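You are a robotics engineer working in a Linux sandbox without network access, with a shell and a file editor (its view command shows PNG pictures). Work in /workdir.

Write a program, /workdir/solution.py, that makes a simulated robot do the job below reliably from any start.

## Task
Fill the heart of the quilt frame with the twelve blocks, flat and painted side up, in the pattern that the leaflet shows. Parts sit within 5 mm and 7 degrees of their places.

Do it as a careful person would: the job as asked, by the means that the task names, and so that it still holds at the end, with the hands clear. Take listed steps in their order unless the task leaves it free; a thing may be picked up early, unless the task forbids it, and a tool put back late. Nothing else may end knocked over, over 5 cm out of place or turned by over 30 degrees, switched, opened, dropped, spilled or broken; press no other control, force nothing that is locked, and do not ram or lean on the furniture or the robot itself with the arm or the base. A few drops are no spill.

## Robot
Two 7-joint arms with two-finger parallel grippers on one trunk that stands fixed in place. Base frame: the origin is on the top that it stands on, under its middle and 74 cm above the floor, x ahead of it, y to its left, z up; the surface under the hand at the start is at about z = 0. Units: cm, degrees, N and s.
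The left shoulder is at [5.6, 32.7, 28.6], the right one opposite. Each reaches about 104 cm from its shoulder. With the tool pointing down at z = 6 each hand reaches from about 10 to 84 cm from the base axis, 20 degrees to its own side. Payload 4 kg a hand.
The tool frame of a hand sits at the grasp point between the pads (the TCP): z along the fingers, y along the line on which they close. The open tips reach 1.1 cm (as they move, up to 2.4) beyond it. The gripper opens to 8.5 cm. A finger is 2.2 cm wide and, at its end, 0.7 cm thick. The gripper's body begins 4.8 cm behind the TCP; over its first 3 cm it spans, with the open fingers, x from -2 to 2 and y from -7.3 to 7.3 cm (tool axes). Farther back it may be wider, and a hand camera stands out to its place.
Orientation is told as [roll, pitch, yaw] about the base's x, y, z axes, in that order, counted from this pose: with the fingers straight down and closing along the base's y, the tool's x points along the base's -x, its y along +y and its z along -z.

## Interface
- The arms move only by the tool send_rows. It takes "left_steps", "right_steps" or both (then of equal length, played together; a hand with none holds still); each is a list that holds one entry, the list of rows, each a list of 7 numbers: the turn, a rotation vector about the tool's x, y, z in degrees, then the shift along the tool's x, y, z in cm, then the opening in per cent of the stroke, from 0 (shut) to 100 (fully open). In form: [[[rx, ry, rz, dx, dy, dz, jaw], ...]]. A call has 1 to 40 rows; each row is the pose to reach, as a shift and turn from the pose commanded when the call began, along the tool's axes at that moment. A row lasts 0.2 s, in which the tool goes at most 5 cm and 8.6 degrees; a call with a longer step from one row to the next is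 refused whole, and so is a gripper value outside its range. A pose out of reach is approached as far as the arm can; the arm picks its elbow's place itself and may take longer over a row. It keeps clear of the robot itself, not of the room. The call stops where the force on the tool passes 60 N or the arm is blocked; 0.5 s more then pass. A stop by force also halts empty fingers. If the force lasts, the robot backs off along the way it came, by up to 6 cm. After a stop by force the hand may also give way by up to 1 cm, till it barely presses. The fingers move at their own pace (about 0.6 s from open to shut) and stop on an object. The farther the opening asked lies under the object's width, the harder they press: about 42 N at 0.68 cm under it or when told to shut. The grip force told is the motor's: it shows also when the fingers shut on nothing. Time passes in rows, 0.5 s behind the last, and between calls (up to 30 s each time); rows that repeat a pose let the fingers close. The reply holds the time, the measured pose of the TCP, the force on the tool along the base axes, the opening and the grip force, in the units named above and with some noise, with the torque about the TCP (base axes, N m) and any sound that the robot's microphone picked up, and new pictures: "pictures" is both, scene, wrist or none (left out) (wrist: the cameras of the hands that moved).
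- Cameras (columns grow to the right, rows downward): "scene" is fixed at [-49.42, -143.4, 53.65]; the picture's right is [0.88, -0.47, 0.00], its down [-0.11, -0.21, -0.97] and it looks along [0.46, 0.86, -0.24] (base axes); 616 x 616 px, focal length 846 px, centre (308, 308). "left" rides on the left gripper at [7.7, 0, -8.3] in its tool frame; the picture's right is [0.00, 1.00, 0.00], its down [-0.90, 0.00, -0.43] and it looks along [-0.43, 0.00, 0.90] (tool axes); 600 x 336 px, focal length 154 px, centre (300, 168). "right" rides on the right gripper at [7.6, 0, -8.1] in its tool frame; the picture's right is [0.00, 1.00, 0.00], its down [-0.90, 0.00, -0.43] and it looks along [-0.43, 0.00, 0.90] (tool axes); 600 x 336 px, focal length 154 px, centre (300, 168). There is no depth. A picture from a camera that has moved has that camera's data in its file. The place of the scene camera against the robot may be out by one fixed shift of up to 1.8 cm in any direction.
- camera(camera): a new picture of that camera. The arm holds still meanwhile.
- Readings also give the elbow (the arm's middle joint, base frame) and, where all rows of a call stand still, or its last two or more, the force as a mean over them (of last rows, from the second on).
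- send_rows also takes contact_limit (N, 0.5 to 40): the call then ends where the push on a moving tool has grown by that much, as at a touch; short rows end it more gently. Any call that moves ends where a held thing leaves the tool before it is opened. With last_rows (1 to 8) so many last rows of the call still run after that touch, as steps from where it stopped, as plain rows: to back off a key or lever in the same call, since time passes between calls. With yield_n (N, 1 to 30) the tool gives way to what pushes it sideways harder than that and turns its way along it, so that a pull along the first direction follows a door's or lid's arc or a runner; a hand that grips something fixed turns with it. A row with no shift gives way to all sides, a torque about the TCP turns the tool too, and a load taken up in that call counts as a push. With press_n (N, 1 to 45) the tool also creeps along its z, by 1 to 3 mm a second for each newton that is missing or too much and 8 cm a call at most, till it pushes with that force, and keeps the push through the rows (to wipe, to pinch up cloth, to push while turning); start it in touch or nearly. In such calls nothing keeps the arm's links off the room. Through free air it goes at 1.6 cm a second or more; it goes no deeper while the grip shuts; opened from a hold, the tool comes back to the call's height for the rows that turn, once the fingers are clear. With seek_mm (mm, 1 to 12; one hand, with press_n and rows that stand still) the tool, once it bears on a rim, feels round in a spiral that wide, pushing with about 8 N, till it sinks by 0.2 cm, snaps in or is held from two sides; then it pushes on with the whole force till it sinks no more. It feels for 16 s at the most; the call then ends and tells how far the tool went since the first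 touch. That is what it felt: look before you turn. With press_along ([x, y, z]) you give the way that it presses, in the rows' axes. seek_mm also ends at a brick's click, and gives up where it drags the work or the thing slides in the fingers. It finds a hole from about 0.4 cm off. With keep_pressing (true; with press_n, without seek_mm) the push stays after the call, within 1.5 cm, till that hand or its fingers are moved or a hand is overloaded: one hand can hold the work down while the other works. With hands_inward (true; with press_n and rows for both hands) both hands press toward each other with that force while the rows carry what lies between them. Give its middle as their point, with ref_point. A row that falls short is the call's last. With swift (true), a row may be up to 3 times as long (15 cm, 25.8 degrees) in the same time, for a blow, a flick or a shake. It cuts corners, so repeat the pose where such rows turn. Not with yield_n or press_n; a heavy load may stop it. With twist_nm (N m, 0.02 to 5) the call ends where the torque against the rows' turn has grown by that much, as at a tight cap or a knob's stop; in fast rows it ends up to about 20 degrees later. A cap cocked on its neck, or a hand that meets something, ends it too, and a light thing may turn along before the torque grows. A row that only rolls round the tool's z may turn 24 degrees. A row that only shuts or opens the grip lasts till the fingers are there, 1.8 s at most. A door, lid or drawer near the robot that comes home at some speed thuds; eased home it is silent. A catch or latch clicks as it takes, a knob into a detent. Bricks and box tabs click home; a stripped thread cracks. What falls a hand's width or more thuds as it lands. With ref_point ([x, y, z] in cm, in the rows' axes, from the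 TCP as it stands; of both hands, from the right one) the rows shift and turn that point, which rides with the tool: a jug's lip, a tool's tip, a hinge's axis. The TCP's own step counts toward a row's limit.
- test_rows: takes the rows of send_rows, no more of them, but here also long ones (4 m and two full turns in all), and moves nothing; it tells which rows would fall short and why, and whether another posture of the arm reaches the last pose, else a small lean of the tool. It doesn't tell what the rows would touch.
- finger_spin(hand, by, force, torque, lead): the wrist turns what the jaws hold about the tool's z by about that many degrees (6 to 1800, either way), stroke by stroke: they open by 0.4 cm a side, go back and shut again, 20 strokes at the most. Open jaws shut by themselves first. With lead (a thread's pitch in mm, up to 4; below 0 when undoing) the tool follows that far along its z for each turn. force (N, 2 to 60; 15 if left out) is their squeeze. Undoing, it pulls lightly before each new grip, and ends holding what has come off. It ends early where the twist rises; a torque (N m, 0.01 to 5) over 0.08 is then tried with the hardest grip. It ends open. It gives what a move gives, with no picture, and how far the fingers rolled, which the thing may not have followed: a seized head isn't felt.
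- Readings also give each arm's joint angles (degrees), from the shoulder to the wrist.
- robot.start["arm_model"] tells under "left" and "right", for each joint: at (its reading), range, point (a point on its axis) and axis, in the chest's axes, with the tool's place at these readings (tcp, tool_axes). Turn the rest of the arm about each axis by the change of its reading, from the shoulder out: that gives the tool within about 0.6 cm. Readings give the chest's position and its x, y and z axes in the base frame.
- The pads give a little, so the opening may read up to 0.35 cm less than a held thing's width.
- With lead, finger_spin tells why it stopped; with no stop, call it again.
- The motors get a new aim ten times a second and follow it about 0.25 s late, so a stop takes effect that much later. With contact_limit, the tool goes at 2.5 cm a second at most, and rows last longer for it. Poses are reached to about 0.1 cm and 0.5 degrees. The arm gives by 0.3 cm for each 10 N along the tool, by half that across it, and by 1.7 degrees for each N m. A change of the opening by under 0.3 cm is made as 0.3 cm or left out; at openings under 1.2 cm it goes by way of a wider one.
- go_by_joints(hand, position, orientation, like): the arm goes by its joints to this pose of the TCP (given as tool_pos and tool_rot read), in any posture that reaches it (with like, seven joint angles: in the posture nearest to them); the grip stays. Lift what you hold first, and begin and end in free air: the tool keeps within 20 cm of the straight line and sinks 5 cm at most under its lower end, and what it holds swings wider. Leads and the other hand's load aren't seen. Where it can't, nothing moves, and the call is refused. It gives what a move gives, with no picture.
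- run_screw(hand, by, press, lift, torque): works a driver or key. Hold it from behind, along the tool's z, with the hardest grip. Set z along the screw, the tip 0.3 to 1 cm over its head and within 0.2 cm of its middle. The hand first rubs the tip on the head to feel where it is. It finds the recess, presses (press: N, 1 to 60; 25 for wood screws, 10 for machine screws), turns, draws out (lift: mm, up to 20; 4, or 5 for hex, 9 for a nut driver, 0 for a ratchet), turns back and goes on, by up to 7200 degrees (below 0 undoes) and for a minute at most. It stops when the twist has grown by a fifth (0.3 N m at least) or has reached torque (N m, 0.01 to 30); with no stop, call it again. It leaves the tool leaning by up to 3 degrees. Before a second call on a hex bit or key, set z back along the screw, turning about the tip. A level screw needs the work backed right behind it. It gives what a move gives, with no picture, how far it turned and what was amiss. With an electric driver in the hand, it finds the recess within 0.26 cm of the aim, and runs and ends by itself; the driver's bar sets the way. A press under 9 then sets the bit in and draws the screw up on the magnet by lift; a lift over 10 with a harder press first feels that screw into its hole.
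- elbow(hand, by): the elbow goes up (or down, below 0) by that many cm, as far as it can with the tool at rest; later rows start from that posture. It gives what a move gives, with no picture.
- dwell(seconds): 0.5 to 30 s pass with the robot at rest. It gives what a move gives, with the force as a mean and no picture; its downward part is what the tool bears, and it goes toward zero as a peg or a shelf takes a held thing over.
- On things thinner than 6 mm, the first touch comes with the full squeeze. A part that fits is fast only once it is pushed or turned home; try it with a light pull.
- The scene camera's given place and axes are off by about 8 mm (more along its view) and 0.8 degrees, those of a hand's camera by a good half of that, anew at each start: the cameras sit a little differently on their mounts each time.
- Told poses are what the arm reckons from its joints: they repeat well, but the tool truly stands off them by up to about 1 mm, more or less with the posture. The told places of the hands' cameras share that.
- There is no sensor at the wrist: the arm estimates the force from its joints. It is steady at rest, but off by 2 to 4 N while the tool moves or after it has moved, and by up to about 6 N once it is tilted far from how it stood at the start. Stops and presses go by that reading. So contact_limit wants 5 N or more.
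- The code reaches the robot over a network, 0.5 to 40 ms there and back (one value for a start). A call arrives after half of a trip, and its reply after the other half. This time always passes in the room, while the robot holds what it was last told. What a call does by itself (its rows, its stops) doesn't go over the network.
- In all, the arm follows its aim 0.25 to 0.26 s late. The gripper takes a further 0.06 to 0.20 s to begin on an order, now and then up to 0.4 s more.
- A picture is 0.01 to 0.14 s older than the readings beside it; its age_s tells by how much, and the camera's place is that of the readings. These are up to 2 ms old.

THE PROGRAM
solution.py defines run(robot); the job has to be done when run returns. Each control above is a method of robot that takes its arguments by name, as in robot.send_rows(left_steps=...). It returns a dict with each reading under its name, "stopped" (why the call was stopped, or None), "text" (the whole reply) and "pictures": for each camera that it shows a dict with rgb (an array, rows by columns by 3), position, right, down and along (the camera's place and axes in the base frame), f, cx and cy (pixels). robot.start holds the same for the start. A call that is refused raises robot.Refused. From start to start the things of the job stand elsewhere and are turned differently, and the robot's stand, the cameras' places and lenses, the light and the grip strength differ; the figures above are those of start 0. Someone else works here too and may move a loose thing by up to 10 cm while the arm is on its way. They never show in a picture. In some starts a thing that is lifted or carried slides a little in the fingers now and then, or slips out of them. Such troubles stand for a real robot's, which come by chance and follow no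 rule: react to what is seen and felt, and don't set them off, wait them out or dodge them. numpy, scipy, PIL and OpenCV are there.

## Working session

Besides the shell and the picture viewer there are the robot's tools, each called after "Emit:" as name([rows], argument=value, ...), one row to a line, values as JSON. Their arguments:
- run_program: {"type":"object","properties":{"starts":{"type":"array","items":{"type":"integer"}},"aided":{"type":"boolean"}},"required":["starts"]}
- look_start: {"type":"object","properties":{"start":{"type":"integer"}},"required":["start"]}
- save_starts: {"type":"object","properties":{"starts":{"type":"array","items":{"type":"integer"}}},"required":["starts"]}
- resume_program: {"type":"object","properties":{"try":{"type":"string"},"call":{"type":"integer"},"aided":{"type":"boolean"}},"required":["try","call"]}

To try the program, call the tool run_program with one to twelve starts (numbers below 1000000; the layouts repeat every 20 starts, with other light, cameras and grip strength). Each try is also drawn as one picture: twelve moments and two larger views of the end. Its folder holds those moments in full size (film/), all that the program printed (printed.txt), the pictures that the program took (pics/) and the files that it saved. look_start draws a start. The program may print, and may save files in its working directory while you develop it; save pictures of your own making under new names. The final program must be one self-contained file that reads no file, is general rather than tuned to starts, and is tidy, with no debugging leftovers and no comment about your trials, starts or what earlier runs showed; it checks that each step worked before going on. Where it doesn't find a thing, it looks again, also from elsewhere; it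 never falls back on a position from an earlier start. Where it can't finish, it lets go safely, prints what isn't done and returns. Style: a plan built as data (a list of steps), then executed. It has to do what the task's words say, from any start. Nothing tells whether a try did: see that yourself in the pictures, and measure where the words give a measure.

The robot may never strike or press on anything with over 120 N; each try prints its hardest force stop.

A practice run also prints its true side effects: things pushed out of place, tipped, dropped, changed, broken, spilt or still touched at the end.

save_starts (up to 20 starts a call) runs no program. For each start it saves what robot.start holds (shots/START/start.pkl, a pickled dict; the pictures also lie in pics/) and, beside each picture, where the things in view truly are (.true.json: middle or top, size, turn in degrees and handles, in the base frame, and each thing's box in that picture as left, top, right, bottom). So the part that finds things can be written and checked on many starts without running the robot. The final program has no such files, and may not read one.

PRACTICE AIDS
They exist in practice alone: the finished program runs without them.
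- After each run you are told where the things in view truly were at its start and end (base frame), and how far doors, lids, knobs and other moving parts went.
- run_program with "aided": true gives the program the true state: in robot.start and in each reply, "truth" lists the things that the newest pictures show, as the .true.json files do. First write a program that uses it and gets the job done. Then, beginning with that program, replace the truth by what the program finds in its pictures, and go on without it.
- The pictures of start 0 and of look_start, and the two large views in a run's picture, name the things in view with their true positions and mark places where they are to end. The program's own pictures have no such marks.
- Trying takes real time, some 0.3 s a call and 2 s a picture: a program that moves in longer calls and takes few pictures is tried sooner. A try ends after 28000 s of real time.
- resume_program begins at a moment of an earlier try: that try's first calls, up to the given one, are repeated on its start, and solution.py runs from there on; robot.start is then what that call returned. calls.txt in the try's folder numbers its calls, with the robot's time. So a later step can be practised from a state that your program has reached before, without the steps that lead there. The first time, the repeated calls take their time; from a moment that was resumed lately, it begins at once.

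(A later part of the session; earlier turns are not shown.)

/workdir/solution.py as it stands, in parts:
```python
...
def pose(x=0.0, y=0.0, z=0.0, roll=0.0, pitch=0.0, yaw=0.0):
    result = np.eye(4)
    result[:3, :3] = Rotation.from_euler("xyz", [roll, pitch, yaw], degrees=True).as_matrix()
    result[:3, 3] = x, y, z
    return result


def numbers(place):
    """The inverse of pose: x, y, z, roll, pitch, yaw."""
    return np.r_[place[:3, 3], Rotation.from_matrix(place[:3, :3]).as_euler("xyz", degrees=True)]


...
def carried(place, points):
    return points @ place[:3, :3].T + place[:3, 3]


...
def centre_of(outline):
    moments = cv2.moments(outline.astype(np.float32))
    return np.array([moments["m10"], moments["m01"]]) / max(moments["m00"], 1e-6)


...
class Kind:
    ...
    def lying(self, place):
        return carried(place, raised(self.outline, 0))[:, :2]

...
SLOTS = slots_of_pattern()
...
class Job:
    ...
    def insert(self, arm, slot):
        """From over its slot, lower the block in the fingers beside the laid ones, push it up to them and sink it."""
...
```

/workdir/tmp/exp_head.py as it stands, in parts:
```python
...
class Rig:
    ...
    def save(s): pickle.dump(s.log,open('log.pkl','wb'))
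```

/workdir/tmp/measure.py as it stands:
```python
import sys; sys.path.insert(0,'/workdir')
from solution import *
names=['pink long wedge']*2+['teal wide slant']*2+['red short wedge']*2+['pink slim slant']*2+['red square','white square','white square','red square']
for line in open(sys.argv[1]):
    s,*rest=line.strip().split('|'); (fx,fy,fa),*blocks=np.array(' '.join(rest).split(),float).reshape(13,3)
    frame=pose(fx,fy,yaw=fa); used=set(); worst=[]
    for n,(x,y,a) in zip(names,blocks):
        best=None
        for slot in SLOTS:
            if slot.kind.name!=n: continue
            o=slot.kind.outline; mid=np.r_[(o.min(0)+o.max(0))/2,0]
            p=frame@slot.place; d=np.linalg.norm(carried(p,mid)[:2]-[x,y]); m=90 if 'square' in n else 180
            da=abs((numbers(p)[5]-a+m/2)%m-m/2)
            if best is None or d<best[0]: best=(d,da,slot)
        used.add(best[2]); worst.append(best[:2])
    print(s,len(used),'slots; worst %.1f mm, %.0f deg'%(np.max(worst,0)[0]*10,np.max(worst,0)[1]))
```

View /workdir/tmp/end124.png

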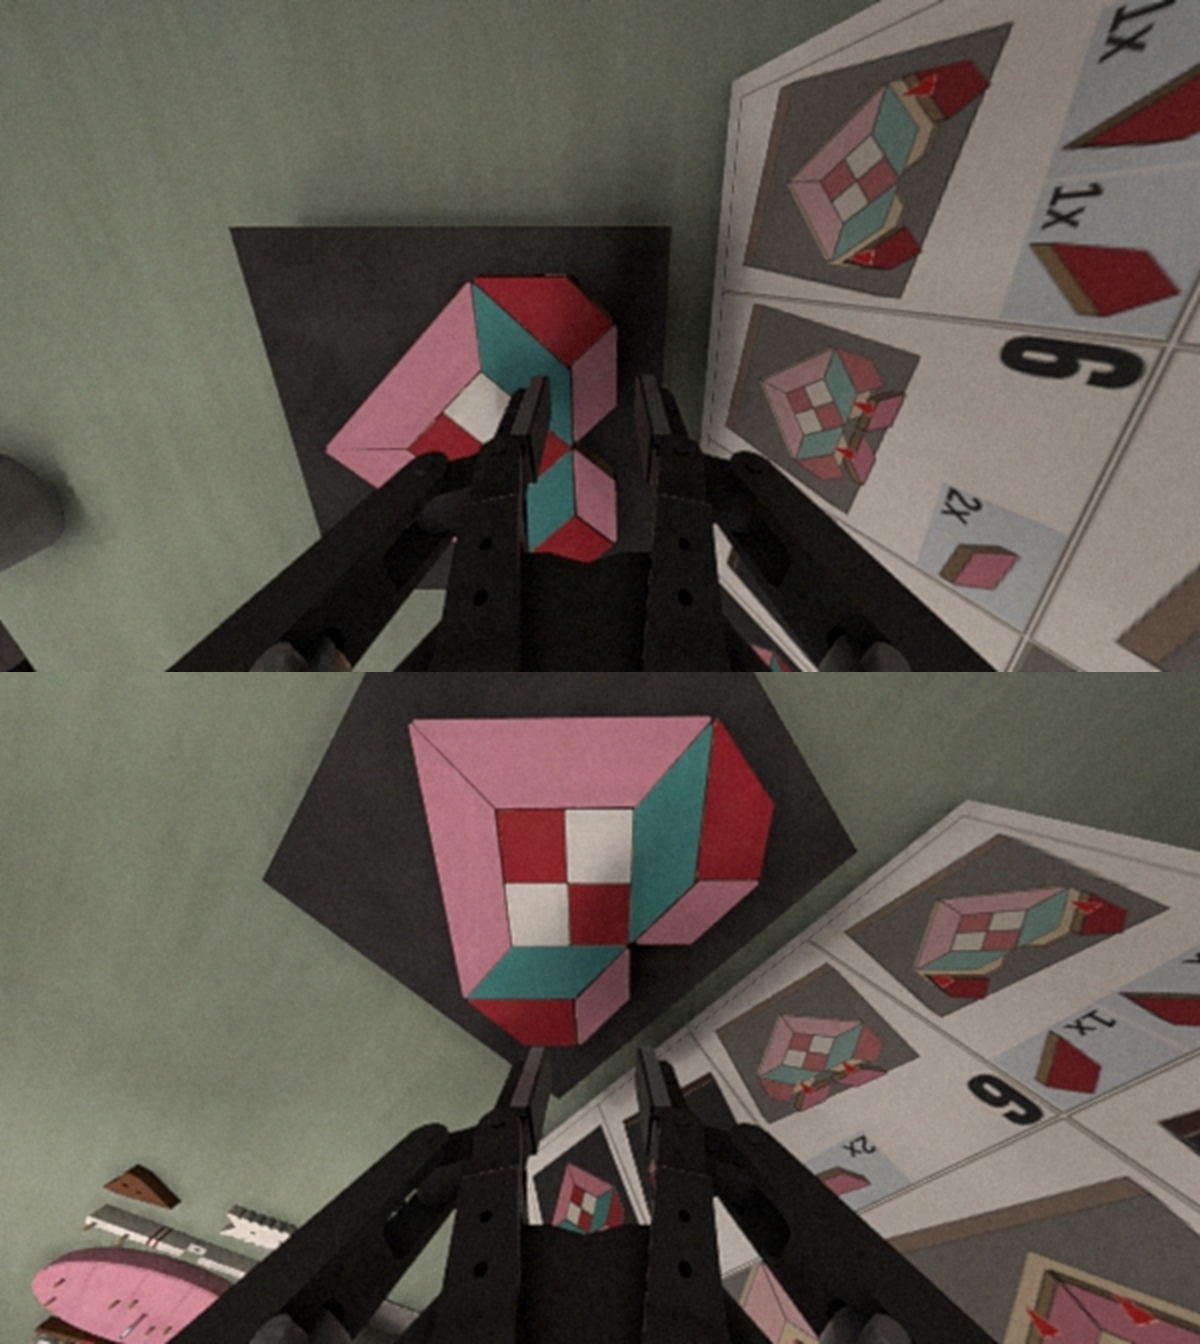

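Emit:
run_program(starts=[130,131,132,133,134,135,136,137,138,139])

```text
start 130: the program ran to its end; ended at 1129 s after 494 calls; force stops 0; side effects: none; picture: runs/038_start130/film.png
truly, at the start (base frame, cm): quilt frame middle [20.5, 9.7, 1.8], turned -87.0 degrees; pink long wedge block middle [36.3, -32.4, 0.9], turned 166.0 degrees; pink long wedge block middle [1.9, 49.9, 0.9], turned -16.0 degrees; teal wide slant block middle [36.1, 46.6, 0.9], turned -117.0 degrees; teal wide slant block middle [12.7, -7.3, 0.9], turned 170.0 degrees; red short wedge block middle [29.3, -17.5, 0.9], turned 106.0 degrees; red short wedge block middle [1.6, 22.7, 0.9], turned -21.0 degrees; pink slim slant block middle [14.3, -15.8, 0.9], turned 120.0 degrees; pink slim slant block middle [27.1, 43.1, 0.9], turned -11.0 degrees; red square block middle [21.2, 26.6, 0.9], turned -86.0 degrees; white square block middle [7.2, -21.8, 0.9], turned 121.0 degrees; white square block middle [29.9, 35.3, 0.9], turned 160.0 degrees; red square block middle [46.1, -20.3, 0.9], turned 38.0 degrees; leaflet middle [44.3, 6.5, 13.3], turned -90.0 degrees
truly, at the end (base frame, cm): quilt frame middle [20.5, 9.7, 1.8], turned -87.0 degrees; pink long wedge block middle [18.2, 6.0, 3.5], turned -42.0 degrees; pink long wedge block middle [17.8, 13.2, 3.5], turned -132.0 degrees; teal wide slant block middle [23.6, 14.6, 3.5], turned -42.0 degrees; teal wide slant block middle [24.1, 5.4, 3.5], turned -132.0 degrees; red short wedge block middle [24.6, 18.3, 3.5], turned -42.0 degrees; red short wedge block middle [25.5, 1.7, 3.5], turned -132.0 degrees; pink slim slant block middle [27.2, 13.7, 3.5], turned -87.0 degrees; pink slim slant block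 middle [27.8, 6.5, 3.5], turned -85.0 degrees; red square block middle [19.1, 9.7, 3.5], turned -42.0 degrees; white square block middle [21.3, 12.2, 3.5], turned -42.0 degrees; white square block middle [21.6, 7.5, 3.5], turned 48.0 degrees; red square block middle [23.8, 10.0, 3.5], turned 48.0 degrees; white arrow shaft middle [25.8, -49.0, 1.2], turned 0.0 degrees; white arrow feather middle [30.0, -40.1, 0.5], turned 8.0 degrees; round sign middle [25.8, -66.5, 2.1], turned -90.0 degrees
All twelve blocks lie in the heart.

start 131: the program ran to its end; ended at 765 s after 397 calls; force stops 0; side effects: none; picture: runs/038_start131/film.png
truly, at the start (base frame, cm): quilt frame middle [36.4, 4.6, 1.8], turned -89.0 degrees; pink long wedge block middle [39.0, -18.2, 0.9], turned 89.0 degrees; pink long wedge block middle [31.7, 25.6, 0.9], turned 157.0 degrees; teal wide slant block middle [45.4, 42.1, 0.9], turned -138.0 degrees; teal wide slant block middle [18.0, -6.9, 0.9], turned -164.0 degrees; red short wedge block middle [53.4, -24.7, 0.9], turned -92.0 degrees; red short wedge block middle [28.0, 39.9, 0.9], turned -85.0 degrees; pink slim slant block middle [31.8, -24.8, 0.9], turned 97.0 degrees; pink slim slant block middle [47.1, 29.2, 0.9], turned -142.0 degrees; red square block middle [19.2, 27.8, 0.9], turned 96.0 degrees; white square block middle [32.5, -38.4, 0.9], turned 139.0 degrees; white square block middle [16.9, 39.9, 0.9], turned -109.0 degrees; red square block middle [28.8, -18.0, 0.9], turned -96.0 degrees; leaflet middle [63.0, 5.8, 13.3], turned -90.0 degrees
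truly, at the end (base frame, cm): quilt frame middle [36.4, 4.6, 1.8], turned -89.0 degrees; pink long wedge block middle [34.1, 0.9, 3.5], turned -44.0 degrees; pink long wedge block middle [33.8, 8.1, 3.5], turned -134.0 degrees; teal wide slant block middle [39.7, 9.4, 3.5], turned 136.0 degrees; teal wide slant block middle [40.0, 0.0, 3.5], turned -133.0 degrees; red short wedge block middle [40.9, 12.9, 3.5], turned -44.0 degrees; red short wedge block middle [41.2, -3.6, 3.5], turned -134.0 degrees; pink slim slant block middle [43.4, 8.3, 3.5], turned 92.0 degrees; pink slim slant block middle [43.5, 1.0, 3.5], turned 91.0 degrees; red square block middle [39.8, 4.6, 3.5], turned 137.0 degrees; white square block middle [37.5, 2.2, 3.5], turned 136.0 degrees; white square block middle [37.4, 7.0, 3.5], turned -134.0 degrees; red square block middle [35.1, 4.6, 3.5], turned -44.0 degrees; white arrow shaft middle [35.8, -54.0, 1.2], turned 0.0 degrees; white arrow feather middle [40.0, -45.1, 0.5], turned 8.0 degrees; brown arrow head middle [28.9, -46.3, 0.5], turned -15.0 degrees
All twelve blocks lie in the heart.

start 132: the program ran to its end; ended at 753 s after 383 calls; force stops 0; side effects: none; picture: runs/038_start132/film.png
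truly, at the start (base frame, cm): quilt frame middle [34.4, 6.7, 1.8], turned -86.0 degrees; pink long wedge block middle [42.0, -20.3, 0.9], turned 9.0 degrees; pink long wedge block middle [41.9, 22.9, 0.9], turned -179.0 degrees; teal wide slant block middle [34.1, 38.3, 0.9], turned 90.0 degrees; teal wide slant block middle [26.8, -18.5, 0.9], turned 21.0 degrees; red short wedge block middle [32.7, -27.5, 0.9], turned 169.0 degrees; red short wedge block middle [56.3, 47.1, 0.9], turned 17.0 degrees; pink slim slant block middle [46.0, -35.8, 0.9], turned -11.0 degrees; pink slim slant block middle [61.4, 35.2, 0.9], turned 51.0 degrees; red square block middle [11.7, 19.4, 0.9], turned 137.0 degrees; white square block middle [17.8, -31.0, 0.9], turned -81.0 degrees; white square block middle [25.1, 28.3, 0.9], turned 162.0 degrees; red square block middle [49.0, -28.9, 0.9], turned -103.0 degrees; leaflet middle [61.3, 1.9, 13.3], turned -90.0 degrees
truly, at the end (base frame, cm): quilt frame middle [34.4, 6.7, 1.8], turned -86.0 degrees; pink long wedge block middle [32.3, 2.8, 3.5], turned -41.0 degrees; pink long wedge block middle [31.7, 10.1, 3.5], turned -131.0 degrees; teal wide slant block middle [37.6, 11.5, 3.5], turned 139.0 degrees; teal wide slant block middle [38.3, 2.2, 3.5], turned 49.0 degrees; red short wedge block middle [38.6, 15.2, 3.5], turned -40.0 degrees; red short wedge block middle [39.7, -1.2, 3.5], turned -131.0 degrees; pink slim slant block middle [41.3, 10.7, 3.5], turned 93.0 degrees; pink slim slant block middle [41.7, 3.6, 3.5], turned -86.0 degrees; red square block middle [37.8, 6.8, 3.5], turned 49.0 degrees; white square block middle [35.4, 9.0, 3.5], turned -131.0 degrees; white square block middle [35.7, 4.3, 3.5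], turned 49.0 degrees; red square block middle [33.2, 6.5, 3.5], turned -41.0 degrees; white arrow shaft middle [35.8, -54.0, 1.2], turned 0.0 degrees; white arrow feather middle [40.0, -45.1, 0.5], turned 8.0 degrees; brown arrow head middle [28.9, -46.3, 0.5], turned -15.0 degrees
Setback: the red square block has left the fingers.
All twelve blocks lie in the heart.

start 133: the program ran to its end; ended at 767 s after 375 calls; force stops 0; side effects: none; picture: runs/038_start133/film.png
truly, at the start (base frame, cm): quilt frame middle [36.0, 2.9, 1.8], turned -84.0 degrees; pink long wedge block middle [54.6, -18.8, 0.9], turned -9.0 degrees; pink long wedge block middle [41.7, 21.3, 0.9], turned 179.0 degrees; teal wide slant block middle [17.2, 42.5, 0.9], turned 2.0 degrees; teal wide slant block middle [14.2, -12.0, 0.9], turned 0.0 degrees; red short wedge block middle [36.8, -22.6, 0.9], turned 91.0 degrees; red short wedge block middle [26.5, 28.0, 0.9], turned 169.0 degrees; pink slim slant block middle [20.8, -34.8, 0.9], turned -59.0 degrees; pink slim slant block middle [32.2, 41.7, 0.9], turned -114.0 degrees; red square block middle [29.0, 20.8, 0.9], turned -3.0 degrees; white square block middle [32.2, -33.2, 0.9], turned -105.0 degrees; white square block middle [38.7, 29.4, 0.9], turned -60.0 degrees; red square block middle [43.6, -17.2, 0.9], turned 77.0 degrees; leaflet middle [61.7, 7.7, 13.3], turned -89.0 degrees
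truly, at the end (base frame, cm): quilt frame middle [36.0, 2.9, 1.8], turned -84.0 degrees; pink long wedge block middle [33.2, 6.1, 3.5], turned -129.0 degrees; pink long wedge block middle [33.9, -0.9, 3.5], turned -39.0 degrees; teal wide slant block middle [39.1, 7.8, 3.5], turned -39.0 degrees; teal wide slant block middle [39.9, -1.5, 3.5], turned 51.0 degrees; red short wedge block middle [39.8, 11.5, 3.5], turned -39.0 degrees; red short wedge block middle [41.6, -4.9, 3.5], turned -129.0 degrees; pink slim slant block middle [42.8, 7.1, 3.5], turned -85.0 degrees; pink slim slant block middle [43.5, 0.0, 3.5], turned 95.0 degrees; red square block middle [34.8, 2.7, 3.5], turned -39.0 degrees; white square block middle [36.9, 5.3, 3.5], turned -129.0 degrees; white square block middle [37.4, 0.6, 3.5], turned -39.0 degrees; red square block middle [39.5, 3.2, 3.5], turned 141.0 degrees; white arrow shaft middle [35.8, -54.0, 1.2], turned 0.0 degrees; white arrow feather middle [40.0, -45.1, 0.5], turned 8.0 degrees; brown arrow head middle [28.9, -46.3, 0.5], turned -15.0 degrees
All twelve blocks lie in the heart.

start 134: the program ran to its end; ended at 764 s after 424 calls; force stops 0; side effects: none; picture: runs/038_start134/film.png
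truly, at the start (base frame, cm): quilt frame middle [36.1, 34.8, 1.8], turned -83.0 degrees; pink long wedge block middle [17.7, 9.6, 0.9], turned 18.0 degrees; pink long wedge block middle [32.7, 54.6, 0.9], turned 178.0 degrees; teal wide slant block middle [33.7, 67.6, 0.9], turned 112.0 degrees; teal wide slant block middle [16.9, 26.8, 0.9], turned -167.0 degrees; red short wedge block middle [43.4, 2.7, 0.9], turned 43.0 degrees; pink slim slant block middle [32.1, 0.5, 0.9], turned -87.0 degrees; pink slim slant block middle [46.3, 72.1, 0.9], turned 93.0 degrees; red square block middle [53.5, 66.2, 0.9], turned 148.0 degrees; white square block middle [28.9, 14.2, 0.9], turned 117.0 degrees; white square block middle [22.2, 65.6, 0.9], turned -41.0 degrees; red square block middle [40.2, 16.7, 0.9], turned 66.0 degrees; white arrow feather middle [40.0, -15.1, 0.5], turned 8.0 degrees; brown arrow head middle [28.9, -16.3, 0.5], turned -15.0 degrees; white arrow shaft middle [35.8, -24.0, 1.2], turned 0.0 degrees; leaflet middle [61.4, 26.7, 13.3], turned -87.0 degrees
truly, at the end (base frame, cm): quilt frame middle [36.1, 34.8, 1.8], turned -83.0 degrees; pink long wedge block middle [33.2, 38.1, 3.5], turned -128.0 degrees; pink long wedge block middle [34.0, 30.9, 3.5], turned -38.0 degrees; teal wide slant block middle [39.0, 39.9, 3.5], turned 142.0 degrees; teal wide slant block middle [40.1, 30.6, 3.5], turned 52.0 degrees; red short wedge block middle [39.7, 43.5, 3.5], turned -39.0 degrees; red short wedge block middle [41.7, 27.2, 3.5], turned -129.0 degrees; pink slim slant block middle [42.8, 39.2, 3.5], turned -85.0 degrees; pink slim slant block middle [43.5, 32.0, 3.5], turned 97.0 degrees; red square block middle [39.4, 35.2, 3.5], turned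 142.0 degrees; white square block middle [36.8, 37.3, 3.5], turned 142.0 degrees; white square block middle [37.4, 32.6, 3.5], turned -128.0 degrees; red square block middle [34.8, 34.7, 3.5], turned 52.0 degrees; leaflet middle [61.4, 26.7, 13.3], turned -87.0 degrees; brown arrow shaft middle [35.8, -59.0, 1.2], turned 0.0 degrees; round sign middle [35.8, -41.5, 2.1], turned -90.0 degrees
Setback: the pink long wedge block has left the fingers.
Setback: the red short wedge block has left the fingers.
Setback: the red short wedge block has left the fingers.
All twelve blocks lie in the heart.

start 135: the program ran to its end; ended at 650 s after 359 calls; force stops 0; side effects: none; picture: runs/038_start135/film.png
truly, at the start (base frame, cm): quilt frame middle [33.8, 14.5, 1.8], turned -107.0 degrees; pink long wedge block middle [14.4, -19.2, 0.9], turned 123.0 degrees; pink long wedge block middle [43.3, 33.1, 0.9], turned 178.0 degrees; teal wide slant block middle [42.9, 48.3, 0.9], turned -14.0 degrees; teal wide slant block middle [38.5, -7.6, 0.9], turned -158.0 degrees; red short wedge block middle [38.3, -19.0, 0.9], turned 44.0 degrees; red short wedge block middle [15.4, 34.8, 0.9], turned 142.0 degrees; pink slim slant block middle [19.4, -7.2, 0.9], turned -85.0 degrees; pink slim slant block middle [30.9, 47.1, 0.9], turned -173.0 degrees; red square block middle [29.4, 53.9, 0.9], turned 158.0 degrees; white square block middle [50.6, -12.1, 0.9], turned 158.0 degrees; white square block middle [38.3, 41.4, 0.9], turned 110.0 degrees; red square block middle [30.7, -16.8, 0.9], turned -106.0 degrees; leaflet middle [62.5, 16.5, 13.3], turned -90.0 degrees
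truly, at the end (base frame, cm): quilt frame middle [33.8, 14.5, 1.8], turned -107.0 degrees; pink long wedge block middle [30.5, 11.8, 3.5], turned -62.0 degrees; pink long wedge block middle [32.5, 18.7, 3.5], turned -152.0 degrees; teal wide slant block middle [38.5, 17.9, 3.5], turned -62.0 degrees; teal wide slant block middle [35.8, 9.0, 3.5], turned -152.0 degrees; red short wedge block middle [40.6, 21.0, 3.5], turned -62.0 degrees; red short wedge block middle [36.1, 5.1, 3.5], turned -152.0 degrees; pink slim slant block middle [41.7, 16.0, 3.5], turned -107.0 degrees; pink slim slant block middle [39.6, 9.1, 3.5], turned 72.0 degrees; red square block middle [37.1, 13.5, 3.5], turned 118.0 degrees; white square block middle [34.2, 11.9, 3.5], turned -152.0 degrees; white square block middle [35.5, 16.4, 3.5], turned 28.0 degrees; red square block middle [32.6, 14.8, 3.5], turned -62.0 degrees; white arrow shaft middle [35.8, -44.0, 1.2], turned 0.0 degrees; round sign middle [35.8, -61.5, 2.1], turned -90.0 degrees; leaflet middle [63.2, -61.5, 13.3], turned -90.0 degrees
All twelve blocks lie in the heart.

start 136: the program ran to its end; ended at 797 s after 385 calls; force stops 0; side effects: none; picture: runs/038_start136/film.png
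truly, at the start (base frame, cm): quilt frame middle [36.9, 5.2, 1.8], turned -83.0 degrees; pink long wedge block middle [46.9, -20.6, 0.9], turned 92.0 degrees; pink long wedge block middle [41.6, 36.0, 0.9], turned -95.0 degrees; teal wide slant block middle [60.8, 41.1, 0.9], turned -20.0 degrees; teal wide slant block middle [16.9, -26.7, 0.9], turned 86.0 degrees; red short wedge block middle [37.5, -26.2, 0.9], turned 171.0 degrees; red short wedge block middle [33.6, 40.4, 0.9], turned 34.0 degrees; pink slim slant block middle [17.7, -14.6, 0.9], turned 135.0 degrees; pink slim slant block middle [16.0, 19.9, 0.9], turned -80.0 degrees; red square block middle [25.6, 22.5, 0.9], turned 88.0 degrees; white square block middle [20.2, -37.9, 0.9], turned -113.0 degrees; white square block middle [22.3, 35.9, 0.9], turned 173.0 degrees; red square block middle [54.0, -26.5, 0.9], turned 166.0 degrees; leaflet middle [61.9, 6.9, 13.3], turned -88.0 degrees
truly, at the end (base frame, cm): quilt frame middle [36.9, 5.2, 1.8], turned -83.0 degrees; pink long wedge block middle [35.0, 1.3, 3.5], turned -38.0 degrees; pink long wedge block middle [33.9, 8.5, 3.5], turned -128.0 degrees; teal wide slant block middle [39.7, 10.3, 3.5], turned -38.0 degrees; teal wide slant block middle [41.0, 1.0, 3.5], turned 52.0 degrees; red short wedge block middle [40.4, 14.0, 3.5], turned -38.0 degrees; red short wedge block middle [42.6, -2.5, 3.5], turned -128.0 degrees; pink slim slant block middle [43.3, 9.8, 3.5], turned 97.0 degrees; pink slim slant block middle [44.4, 2.6, 3.5], turned -82.0 degrees; red square block middle [40.2, 5.7, 3.5], turned 52.0 degrees; white square block middle [38.3, 3.0, 3.5], turned -128.0 degrees; white square block middle [37.6, 7.7, 3.5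], turned 52.0 degrees; red square block middle [35.6, 5.0, 3.5], turned -128.0 degrees; white arrow shaft middle [35.8, -54.0, 1.2], turned 0.0 degrees; white arrow feather middle [40.0, -45.1, 0.5], turned 8.0 degrees; brown arrow head middle [28.9, -46.3, 0.5], turned -15.0 degrees
Setback: the pink long wedge block has left the fingers.
All twelve blocks lie in the heart.

start 137: the program ran to its end; ended at 925 s after 439 calls; force stops 0; side effects: none; picture: runs/038_start137/film.png
truly, at the start (base frame, cm): quilt frame middle [33.1, 20.3, 1.8], turned -81.0 degrees; pink long wedge block middle [33.3, -8.8, 0.9], turned -177.0 degrees; pink long wedge block middle [34.9, 59.1, 0.9], turned -150.0 degrees; teal wide slant block middle [40.3, 43.9, 0.9], turned -77.0 degrees; teal wide slant block middle [42.4, -18.9, 0.9], turned 145.0 degrees; red short wedge block middle [20.7, -20.4, 0.9], turned 108.0 degrees; red short wedge block middle [26.0, 48.4, 0.9], turned -98.0 degrees; pink slim slant block middle [13.5, 12.2, 0.9], turned 117.0 degrees; red square block middle [58.6, 49.9, 0.9], turned 57.0 degrees; white square block middle [48.4, -6.1, 0.9], turned 79.0 degrees; white square block middle [16.5, 41.5, 0.9], turned -133.0 degrees; red square block middle [29.4, -20.0, 0.9], turned 23.0 degrees; leaflet middle [58.2, 20.5, 13.3], turned -90.0 degrees; white arrow feather middle [35.0, -30.1, 0.5], turned 8.0 degrees
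truly, at the end (base frame, cm): quilt frame middle [33.1, 20.3, 1.8], turned -81.0 degrees; pink long wedge block middle [31.3, 16.3, 3.5], turned -36.0 degrees; pink long wedge block middle [30.1, 23.4, 3.5], turned -126.0 degrees; teal wide slant block middle [35.8, 25.4, 3.5], turned -37.0 degrees; teal wide slant block middle [37.3, 16.4, 3.5], turned -126.0 degrees; red short wedge block middle [36.4, 29.2, 3.5], turned -36.0 degrees; red short wedge block middle [39.0, 12.9, 3.5], turned -126.0 degrees; pink slim slant block middle [39.6, 25.1, 3.5], turned 98.0 degrees; pink slim slant block middle [40.7, 17.8, 3.5], turned -81.0 degrees; red square block middle [31.8, 20.0, 3.5], turned -36.0 degrees; white square block middle [34.5, 18.1, 3.5], turned 144.0 degrees; white square block middle [33.7, 22.7, 3.5], turned -126.0 degrees; red square block middle [36.4, 20.8, 3.5], turned 54.0 degrees; leaflet middle [58.2, -56.5, 13.3], turned -90.0 degrees; round sign middle [30.8, -56.5, 2.1], turned -90.0 degrees; leaflet middle [58.2, 20.5, 13.3], turned -90.0 degrees
All twelve blocks lie in the heart.

start 138: the program ran to its end; ended at 715 s after 388 calls; force stops 0; side effects: none; picture: runs/038_start138/film.png
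truly, at the start (base frame, cm): quilt frame middle [36.7, 5.2, 1.8], turned -99.0 degrees; pink long wedge block middle [43.0, -16.5, 0.9], turned 28.0 degrees; pink long wedge block middle [41.7, 22.7, 0.9], turned -180.0 degrees; teal wide slant block middle [47.6, 41.5, 0.9], turned -10.0 degrees; teal wide slant block middle [28.3, -12.5, 0.9], turned -169.0 degrees; red short wedge block middle [62.7, -23.5, 0.9], turned 135.0 degrees; red short wedge block middle [36.8, 42.7, 0.9], turned -112.0 degrees; pink slim slant block middle [42.7, -31.4, 0.9], turned 0.0 degrees; pink slim slant block middle [29.5, 27.2, 0.9], turned -85.0 degrees; red square block middle [22.3, 28.5, 0.9], turned -19.0 degrees; white square block middle [28.2, -38.6, 0.9], turned 32.0 degrees; white square block middle [42.0, 31.2, 0.9], turned -156.0 degrees; red square block middle [18.2, -9.5, 0.9], turned -170.0 degrees; leaflet middle [61.6, 4.1, 13.3], turned -88.0 degrees
truly, at the end (base frame, cm): quilt frame middle [36.7, 5.2, 1.8], turned -99.0 degrees; pink long wedge block middle [33.7, 2.0, 3.5], turned -54.0 degrees; pink long wedge block middle [34.8, 9.0, 3.5], turned -144.0 degrees; teal wide slant block middle [40.8, 9.3, 3.5], turned -54.0 degrees; teal wide slant block middle [39.4, 0.1, 3.5], turned -144.0 degrees; red short wedge block middle [42.7, 12.6, 3.5], turned -55.0 degrees; red short wedge block middle [40.0, -3.8, 3.5], turned -144.0 degrees; pink slim slant block middle [44.3, 7.6, 3.5], turned 79.0 degrees; pink slim slant block middle [43.1, 0.3, 3.5], turned -97.0 degrees; red square block middle [40.0, 4.6, 3.5], turned -144.0 degrees; white square block middle [38.1, 7.3, 3.5], turned 36.0 degrees; white square block middle [37.3, 2.6,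 3.5], turned 126.0 degrees; red square block middle [35.4, 5.3, 3.5], turned -144.0 degrees; white arrow feather middle [40.0, -45.1, 0.5], turned 8.0 degrees; white arrow shaft middle [35.8, -54.0, 1.2], turned 0.0 degrees; leaflet middle [63.2, -71.5, 13.3], turned -90.0 degrees
Setback: the white square block has left the fingers.
All twelve blocks lie in the heart.

start 139: the program ran to its end; ended at 754 s after 383 calls; force stops 0; side effects: none; picture: runs/038_start139/film.png
truly, at the start (base frame, cm): quilt frame middle [31.5, 10.4, 1.8], turned -83.0 degrees; pink long wedge block middle [39.9, -23.4, 0.9], turned -93.0 degrees; pink long wedge block middle [33.5, 48.4, 0.9], turned -19.0 degrees; teal wide slant block middle [38.1, 32.7, 0.9], turned 93.0 degrees; teal wide slant block middle [12.1, -3.2, 0.9], turned -158.0 degrees; red short wedge block middle [7.2, -21.0, 0.9], turned 120.0 degrees; red short wedge block middle [2.9, 24.2, 0.9], turned -22.0 degrees; pink slim slant block middle [19.4, -25.7, 0.9], turned -116.0 degrees; pink slim slant block middle [28.0, 33.5, 0.9], turned -55.0 degrees; red square block middle [44.3, 28.5, 0.9], turned 15.0 degrees; white square block middle [16.9, -18.6, 0.9], turned 14.0 degrees; white square block middle [43.7, 40.8, 0.9], turned -165.0 degrees; red square block middle [23.9, -10.5, 0.9], turned -27.0 degrees; leaflet middle [58.2, 10.5, 13.3], turned -90.0 degrees
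truly, at the end (base frame, cm): quilt frame middle [31.5, 10.4, 1.8], turned -83.0 degrees; pink long wedge block middle [29.4, 6.5, 3.5], turned -38.0 degrees; pink long wedge block middle [28.7, 13.6, 3.5], turned -128.0 degrees; teal wide slant block middle [34.4, 15.3, 3.5], turned 142.0 degrees; teal wide slant block middle [35.4, 6.0, 3.5], turned -128.0 degrees; red short wedge block middle [35.1, 19.0, 3.5], turned -38.0 degrees; red short wedge block middle [37.1, 2.7, 3.5], turned -128.0 degrees; pink slim slant block middle [38.2, 14.7, 3.5], turned -83.0 degrees; pink slim slant block middle [38.9, 7.7, 3.5], turned -84.0 degrees; red square block middle [34.9, 10.7, 3.5], turned -38.0 degrees; white square block middle [32.8, 8.1, 3.5], turned 52.0 degrees; white square block middle [32.3, 12.8, 3.5], turned 142.0 degrees; red square block middle [30.2, 10.1, 3.5], turned -38.0 degrees; leaflet middle [58.2, -66.5, 13.3], turned -90.0 degrees; white arrow feather middle [35.0, -40.1, 0.5], turned 8.0 degrees; white arrow shaft middle [30.8, -49.0, 1.2], turned 0.0 degrees
All twelve blocks lie in the heart.
```

```bash
cd /workdir; export OMP_NUM_THREADS=1 OPENBLAS_NUM_THREADS=1; md5sum solution.py runs/037_start124/solution.py runs/038_start139/solution.py
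cat > tmp/ends038.txt <<'EOF'
130|20.5 9.7 -87|18.2 6.0 -42 17.8 13.2 -132 23.6 14.6 -42 24.1 5.4 -132 24.6 18.3 -42 25.5 1.7 -132 27.2 13.7 -87 27.8 6.5 -85 19.1 9.7 -42 21.3 12.2 -42 21.6 7.5 48 23.8 10.0 48
131|36.4 4.6 -89|34.1 0.9 -44 33.8 8.1 -134 39.7 9.4 136 40.0 0.0 -133 40.9 12.9 -44 41.2 -3.6 -134 43.4 8.3 92 43.5 1.0 91 39.8 4.6 137 37.5 2.2 136 37.4 7.0 -134 35.1 4.6 -44
132|34.4 6.7 -86|32.3 2.8 -41 31.7 10.1 -131 37.6 11.5 139 38.3 2.2 49 38.6 15.2 -40 39.7 -1.2 -131 41.3 10.7 93 41.7 3.6 -86 37.8 6.8 49 35.4 9.0 -131 35.7 4.3 49 33.2 6.5 -41
133|36.0 2.9 -84|33.2 6.1 -129 33.9 -0.9 -39 39.1 7.8 -39 39.9 -1.5 51 39.8 11.5 -39 41.6 -4.9 -129 42.8 7.1 -85 43.5 0.0 95 34.8 2.7 -39 36.9 5.3 -129 37.4 0.6 -39 39.5 3.2 141
134|36.1 34.8 -83|33.2 38.1 -128 34.0 30.9 -38 39.0 39.9 142 40.1 30.6 52 39.7 43.5 -39 41.7 27.2 -129 42.8 39.2 -85 43.5 32.0 97 39.4 35.2 142 36.8 37.3 142 37.4 32.6 -128 34.8 34.7 52
135|33.8 14.5 -107|30.5 11.8 -62 32.5 18.7 -152 38.5 17.9 -62 35.8 9.0 -152 40.6 21.0 -62 36.1 5.1 -152 41.7 16.0 -107 39.6 9.1 72 37.1 13.5 118 34.2 11.9 -152 35.5 16.4 28 32.6 14.8 -62
136|36.9 5.2 -83|35.0 1.3 -38 33.9 8.5 -128 39.7 10.3 -38 41.0 1.0 52 40.4 14.0 -38 42.6 -2.5 -128 43.3 9.8 97 44.4 2.6 -82 40.2 5.7 52 38.3 3.0 -128 37.6 7.7 52 35.6 5.0 -128
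137|33.1 20.3 -81|31.3 16.3 -36 30.1 23.4 -126 35.8 25.4 -37 37.3 16.4 -126 36.4 29.2 -36 39.0 12.9 -126 39.6 25.1 98 40.7 17.8 -81 31.8 20.0 -36 34.5 18.1 144 33.7 22.7 -126 36.4 20.8 54
138|36.7 5.2 -99|33.7 2.0 -54 34.8 9.0 -144 40.8 9.3 -54 39.4 0.1 -144 42.7 12.6 -55 40.0 -3.8 -144 44.3 7.6 79 43.1 0.3 -97 40.0 4.6 -144 38.1 7.3 36 37.3 2.6 126 35.4 5.3 -144
139|31.5 10.4 -83|29.4 6.5 -38 28.7 13.6 -128 34.4 15.3 142 35.4 6.0 -128 35.1 19.0 -38 37.1 2.7 -128 38.2 14.7 -83 38.9 7.7 -84 34.9 10.7 -38 32.8 8.1 52 32.3 12.8 142 30.2 10.1 -38
EOF
python3 -B tmp/measure.py tmp/ends038.txt
grep -h Setback runs/037_start*/printed.txt runs/038_start*/printed.txt | sort | uniq -c; grep -l "left the fingers" runs/037_start*/printed.txt runs/038_start*/printed.txt | wc -l
grep -ih "stopp\|force\|block" runs/03[78]_start*/calls.txt | head -n 5
cat > tmp/m124.py <<'EOF'
import sys; sys.path.insert(0,'/workdir')
from solution import *
from PIL import Image
from scipy import ndimage as ni
frame=pose(39.0,7.2,yaw=-90)
known=[('pink long wedge',36.6,10.8,-135),('pink long wedge',36.5,3.6,-45),('teal wide slant',42.5,11.9,135),('teal wide slant',42.4,2.4,-135),('red short wedge',43.7,15.5,-45),('red short wedge',43.7,-1.0,-135),('red square',42.5,7.1,45),('white square',40.1,4.8,-45),('white square',40.1,9.5,45),('red square',37.8,7.2,135)]
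true={}
for n,x,y,a in known:
    def miss(s):
        o=s.kind.outline; return np.array([x,y])-carried(frame@s.place,np.r_[(o.min(0)+o.max(0))/2,0])[:2]
    s=min((s for s in SLOTS if s.kind.name==n),key=lambda s:np.linalg.norm(miss(s)))
    true[s]=s.kind.lying(frame@s.place)+miss(s); m=90 if 'square' in n else 180
    print(n,'%.1f mm %.0f deg'%(10*np.linalg.norm(miss(s)),abs((numbers(frame@s.place)[5]-a+m/2)%m-m/2)))
# homography from the corners of the 2x2 squares and the heart's tip and shoulders (pixels of the doubled picture)
sq=np.concatenate([o for s,o in true.items() if 'square' in s.kind.name]); lw=np.concatenate([o for s,o in true.items() if 'long' in s.kind.name])
W=[sq[sq[:,0].argmin()],sq[sq[:,1].argmax()],sq[sq[:,0].argmax()],sq[sq[:,1].argmin()],lw[lw[:,0].argmin()],lw[lw[:,1].argmax()],lw[lw[:,1].argmin()]]
P=np.array([(497,809),(633,809),(630,946),(512,946),(410,720),(714,716),(466,998)],float)
H,_=cv2.findHomography(P,np.array(W)); to=lambda p:cv2.perspectiveTransform(np.array(p,float)[None],H)[0]
print('residual mm',(10*np.linalg.norm(to(P)-W,axis=1)).round(1))
im=np.array(Image.open('/workdir/tmp/end124.png')).astype(int)
pink=(im[...,0]>110)&(im[...,1]>55)&(im[...,0]-im[...,1]>30)&(im[...,2]>im[...,1])
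lab,_=ni.label(ni.binary_opening(pink,iterations=3))
for u,v in ((695,912),(603,995)):
    c=max(cv2.findContours((lab==lab[v,u]).astype('u1'),cv2.RETR_EXTERNAL,cv2.CHAIN_APPROX_NONE)[0],key=len)[:,0]
    w=to(c); mid=centre_of(w)
    s=min((s for s in SLOTS if 'slim' in s.kind.name),key=lambda s:np.linalg.norm(centre_of(s.kind.lying(frame@s.place))-mid)); o=s.kind.lying(frame@s.place)
    ax=lambda p:(lambda m:np.degrees(np.arctan2(2*m['mu11'],m['mu20']-m['mu02'])/2))(cv2.moments(p.astype('f4')))
    print('slim slant from picture: %.1f mm, %.1f deg'%(10*np.linalg.norm(centre_of(o)-mid),abs((ax(w)-ax(o)+90)%180-90)))
EOF
python3 -B tmp/m124.py
python3 - <<'EOF'
from PIL import Image, ImageDraw
import glob
out=Image.new('RGB',(1600,1120))
for i,s in enumerate(range(120,140)):
    f=sorted(glob.glob('/workdir/runs/03[78]_start%d/pics/*.png'%s))[-1]
    im=Image.open(f).convert('RGB').resize((400,224),Image.LANCZOS); ImageDraw.Draw(im).text((4,4),str(s),fill='yellow'); out.paste(im,(400*(i%4),224*(i//4)))
out.save('/workdir/tmp/ends_all.png')
EOF
```

```text
c1de5cdeb1e9ddf92a30987c294b9a61  solution.py
c1de5cdeb1e9ddf92a30987c294b9a61  runs/037_start124/solution.py
c1de5cdeb1e9ddf92a30987c294b9a61  runs/038_start139/solution.py
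130 12 slots; worst 3.9 mm, 2 deg
131 12 slots; worst 2.4 mm, 1 deg
132 12 slots; worst 2.5 mm, 1 deg
133 12 slots; worst 2.6 mm, 1 deg
134 12 slots; worst 2.8 mm, 2 deg
135 12 slots; worst 2.8 mm, 1 deg
136 12 slots; worst 3.4 mm, 1 deg
137 12 slots; worst 3.0 mm, 1 deg
138 12 slots; worst 2.6 mm, 2 deg
139 12 slots; worst 3.4 mm, 1 deg
      1 Setback: a block in the frame lies amiss.
      5 Setback: the pink long wedge block has left the fingers.
      3 Setback: the red short wedge block has left the fingers.
      1 Setback: the red square block has left the fingers.
      1 Setback: the white square block has left the fingers.
6
pink long wedge 0.0 mm 0 deg
pink long wedge 1.0 mm 0 deg
teal wide slant 1.4 mm 0 deg
teal wide slant 2.0 mm 0 deg
red short wedge 1.5 mm 0 deg
red short wedge 2.1 mm 0 deg
red square 1.4 mm 0 deg
white square 1.0 mm 0 deg
white square 1.4 mm 0 deg
red square 0.0 mm 0 deg
residual mm [0.3 0.4 0.6 1.1 0.4 0.2 0.4]
slim slant from picture: 2.7 mm, 1.0 deg
slim slant from picture: 146.4 mm, 48.2 deg
```

View /workdir/tmp/ends_all.png

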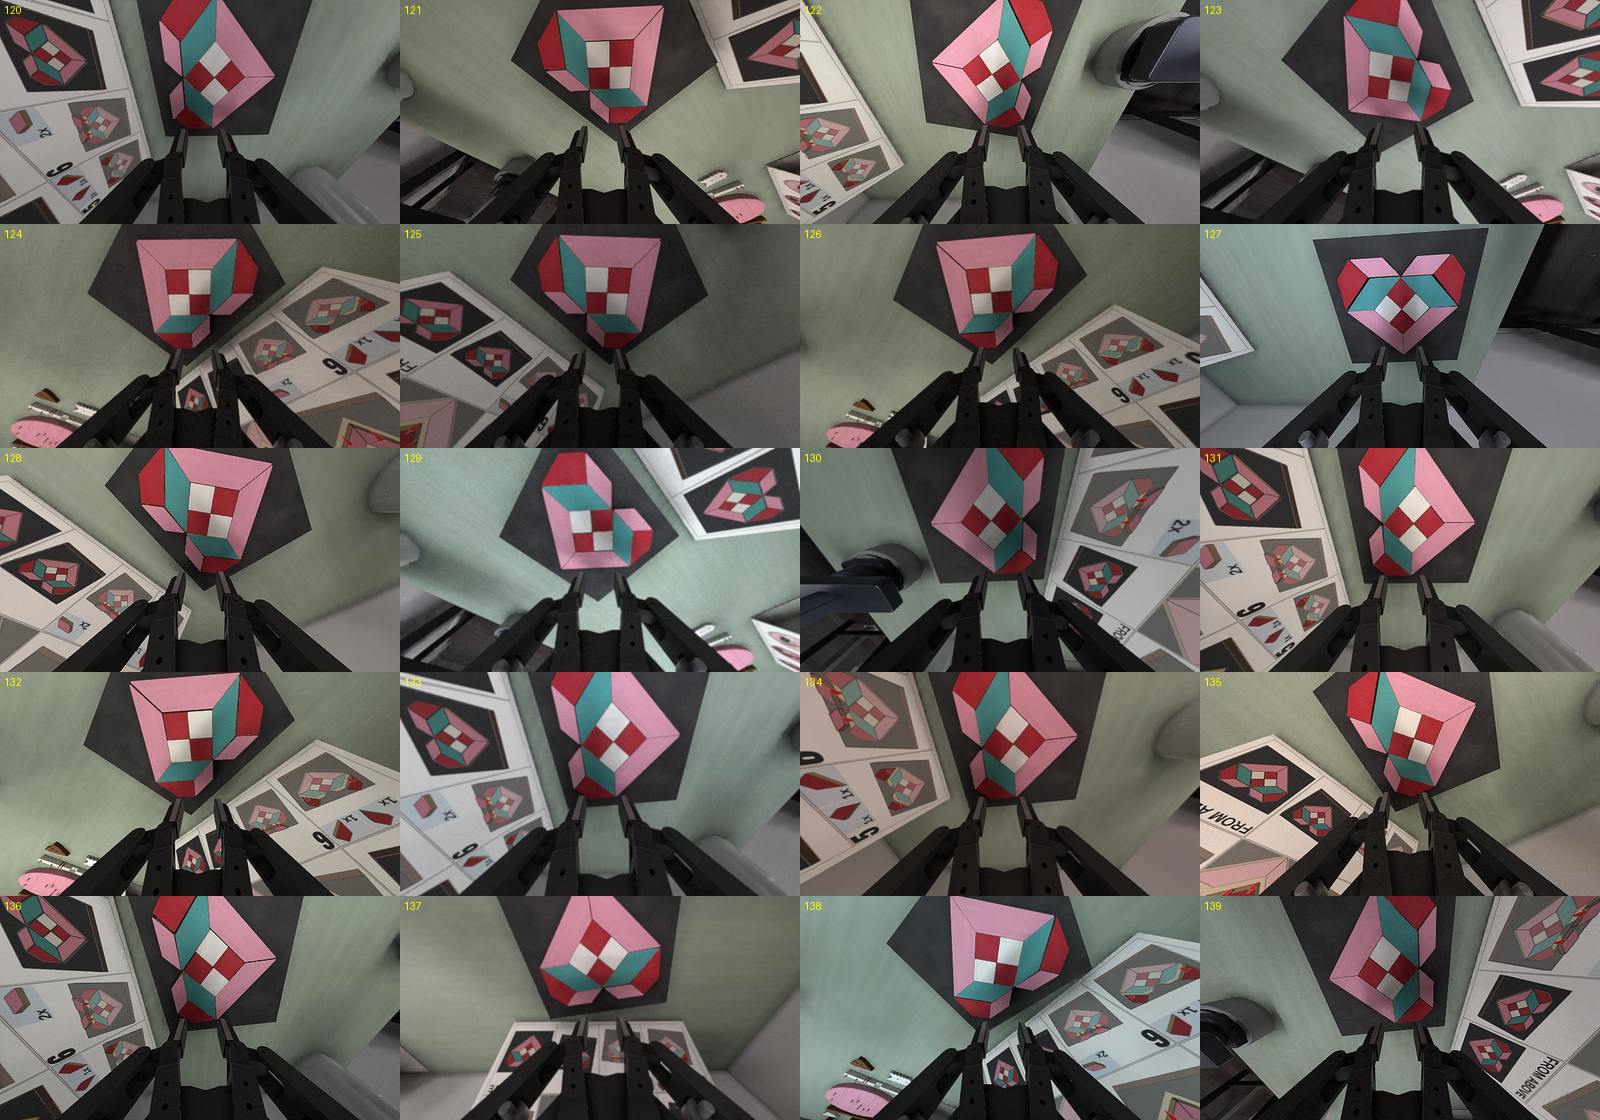

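```bash
cd /workdir; export OMP_NUM_THREADS=1 OPENBLAS_NUM_THREADS=1
cat >> tmp/m124.py <<'EOF'
print('seed label',lab[995,603],'colour',im[990:1000,598:608].mean((0,1)).round(),'other',im[907:917,690:700].mean((0,1)).round())
soft=cv2.GaussianBlur(im.astype('f4'),(0,0),1.5)
for u,v in ((695,912),(603,995)):
    ref=soft[v-5:v+5,u-5:u+5].mean((0,1))
    l,_=ni.label(ni.binary_opening(np.linalg.norm(soft-ref,axis=2)<30,iterations=3))
    c=max(cv2.findContours((l==l[v,u]).astype('u1'),cv2.RETR_EXTERNAL,cv2.CHAIN_APPROX_NONE)[0],key=len)[:,0]
    w=to(c); mid=centre_of(w)
    s=min((s for s in SLOTS if 'slim' in s.kind.name),key=lambda s:np.linalg.norm(centre_of(s.kind.lying(frame@s.place))-mid)); o=s.kind.lying(frame@s.place)
    print(s.name,'label',l[v,u],'area share %.2f'%(cv2.contourArea(w.astype('f4'))/cv2.contourArea(o.astype('f4'))),'%.1f mm, %.1f deg'%(10*np.linalg.norm(centre_of(o)-mid),abs((ax(w)-ax(o)+90)%180-90)))
EOF
python3 -B tmp/m124.py | tail -n 3; md5sum solution.py; pgrep -fa ksim.py
```

```text
seed label 0 colour [103.  65.  73.] other [125.  78.  85.]
left pink slim slant label 25 area share 0.87 2.7 mm, 0.8 deg
right pink slim slant label 81 area share 0.90 2.3 mm, 0.5 deg
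c1de5cdeb1e9ddf92a30987c294b9a61  solution.py
```

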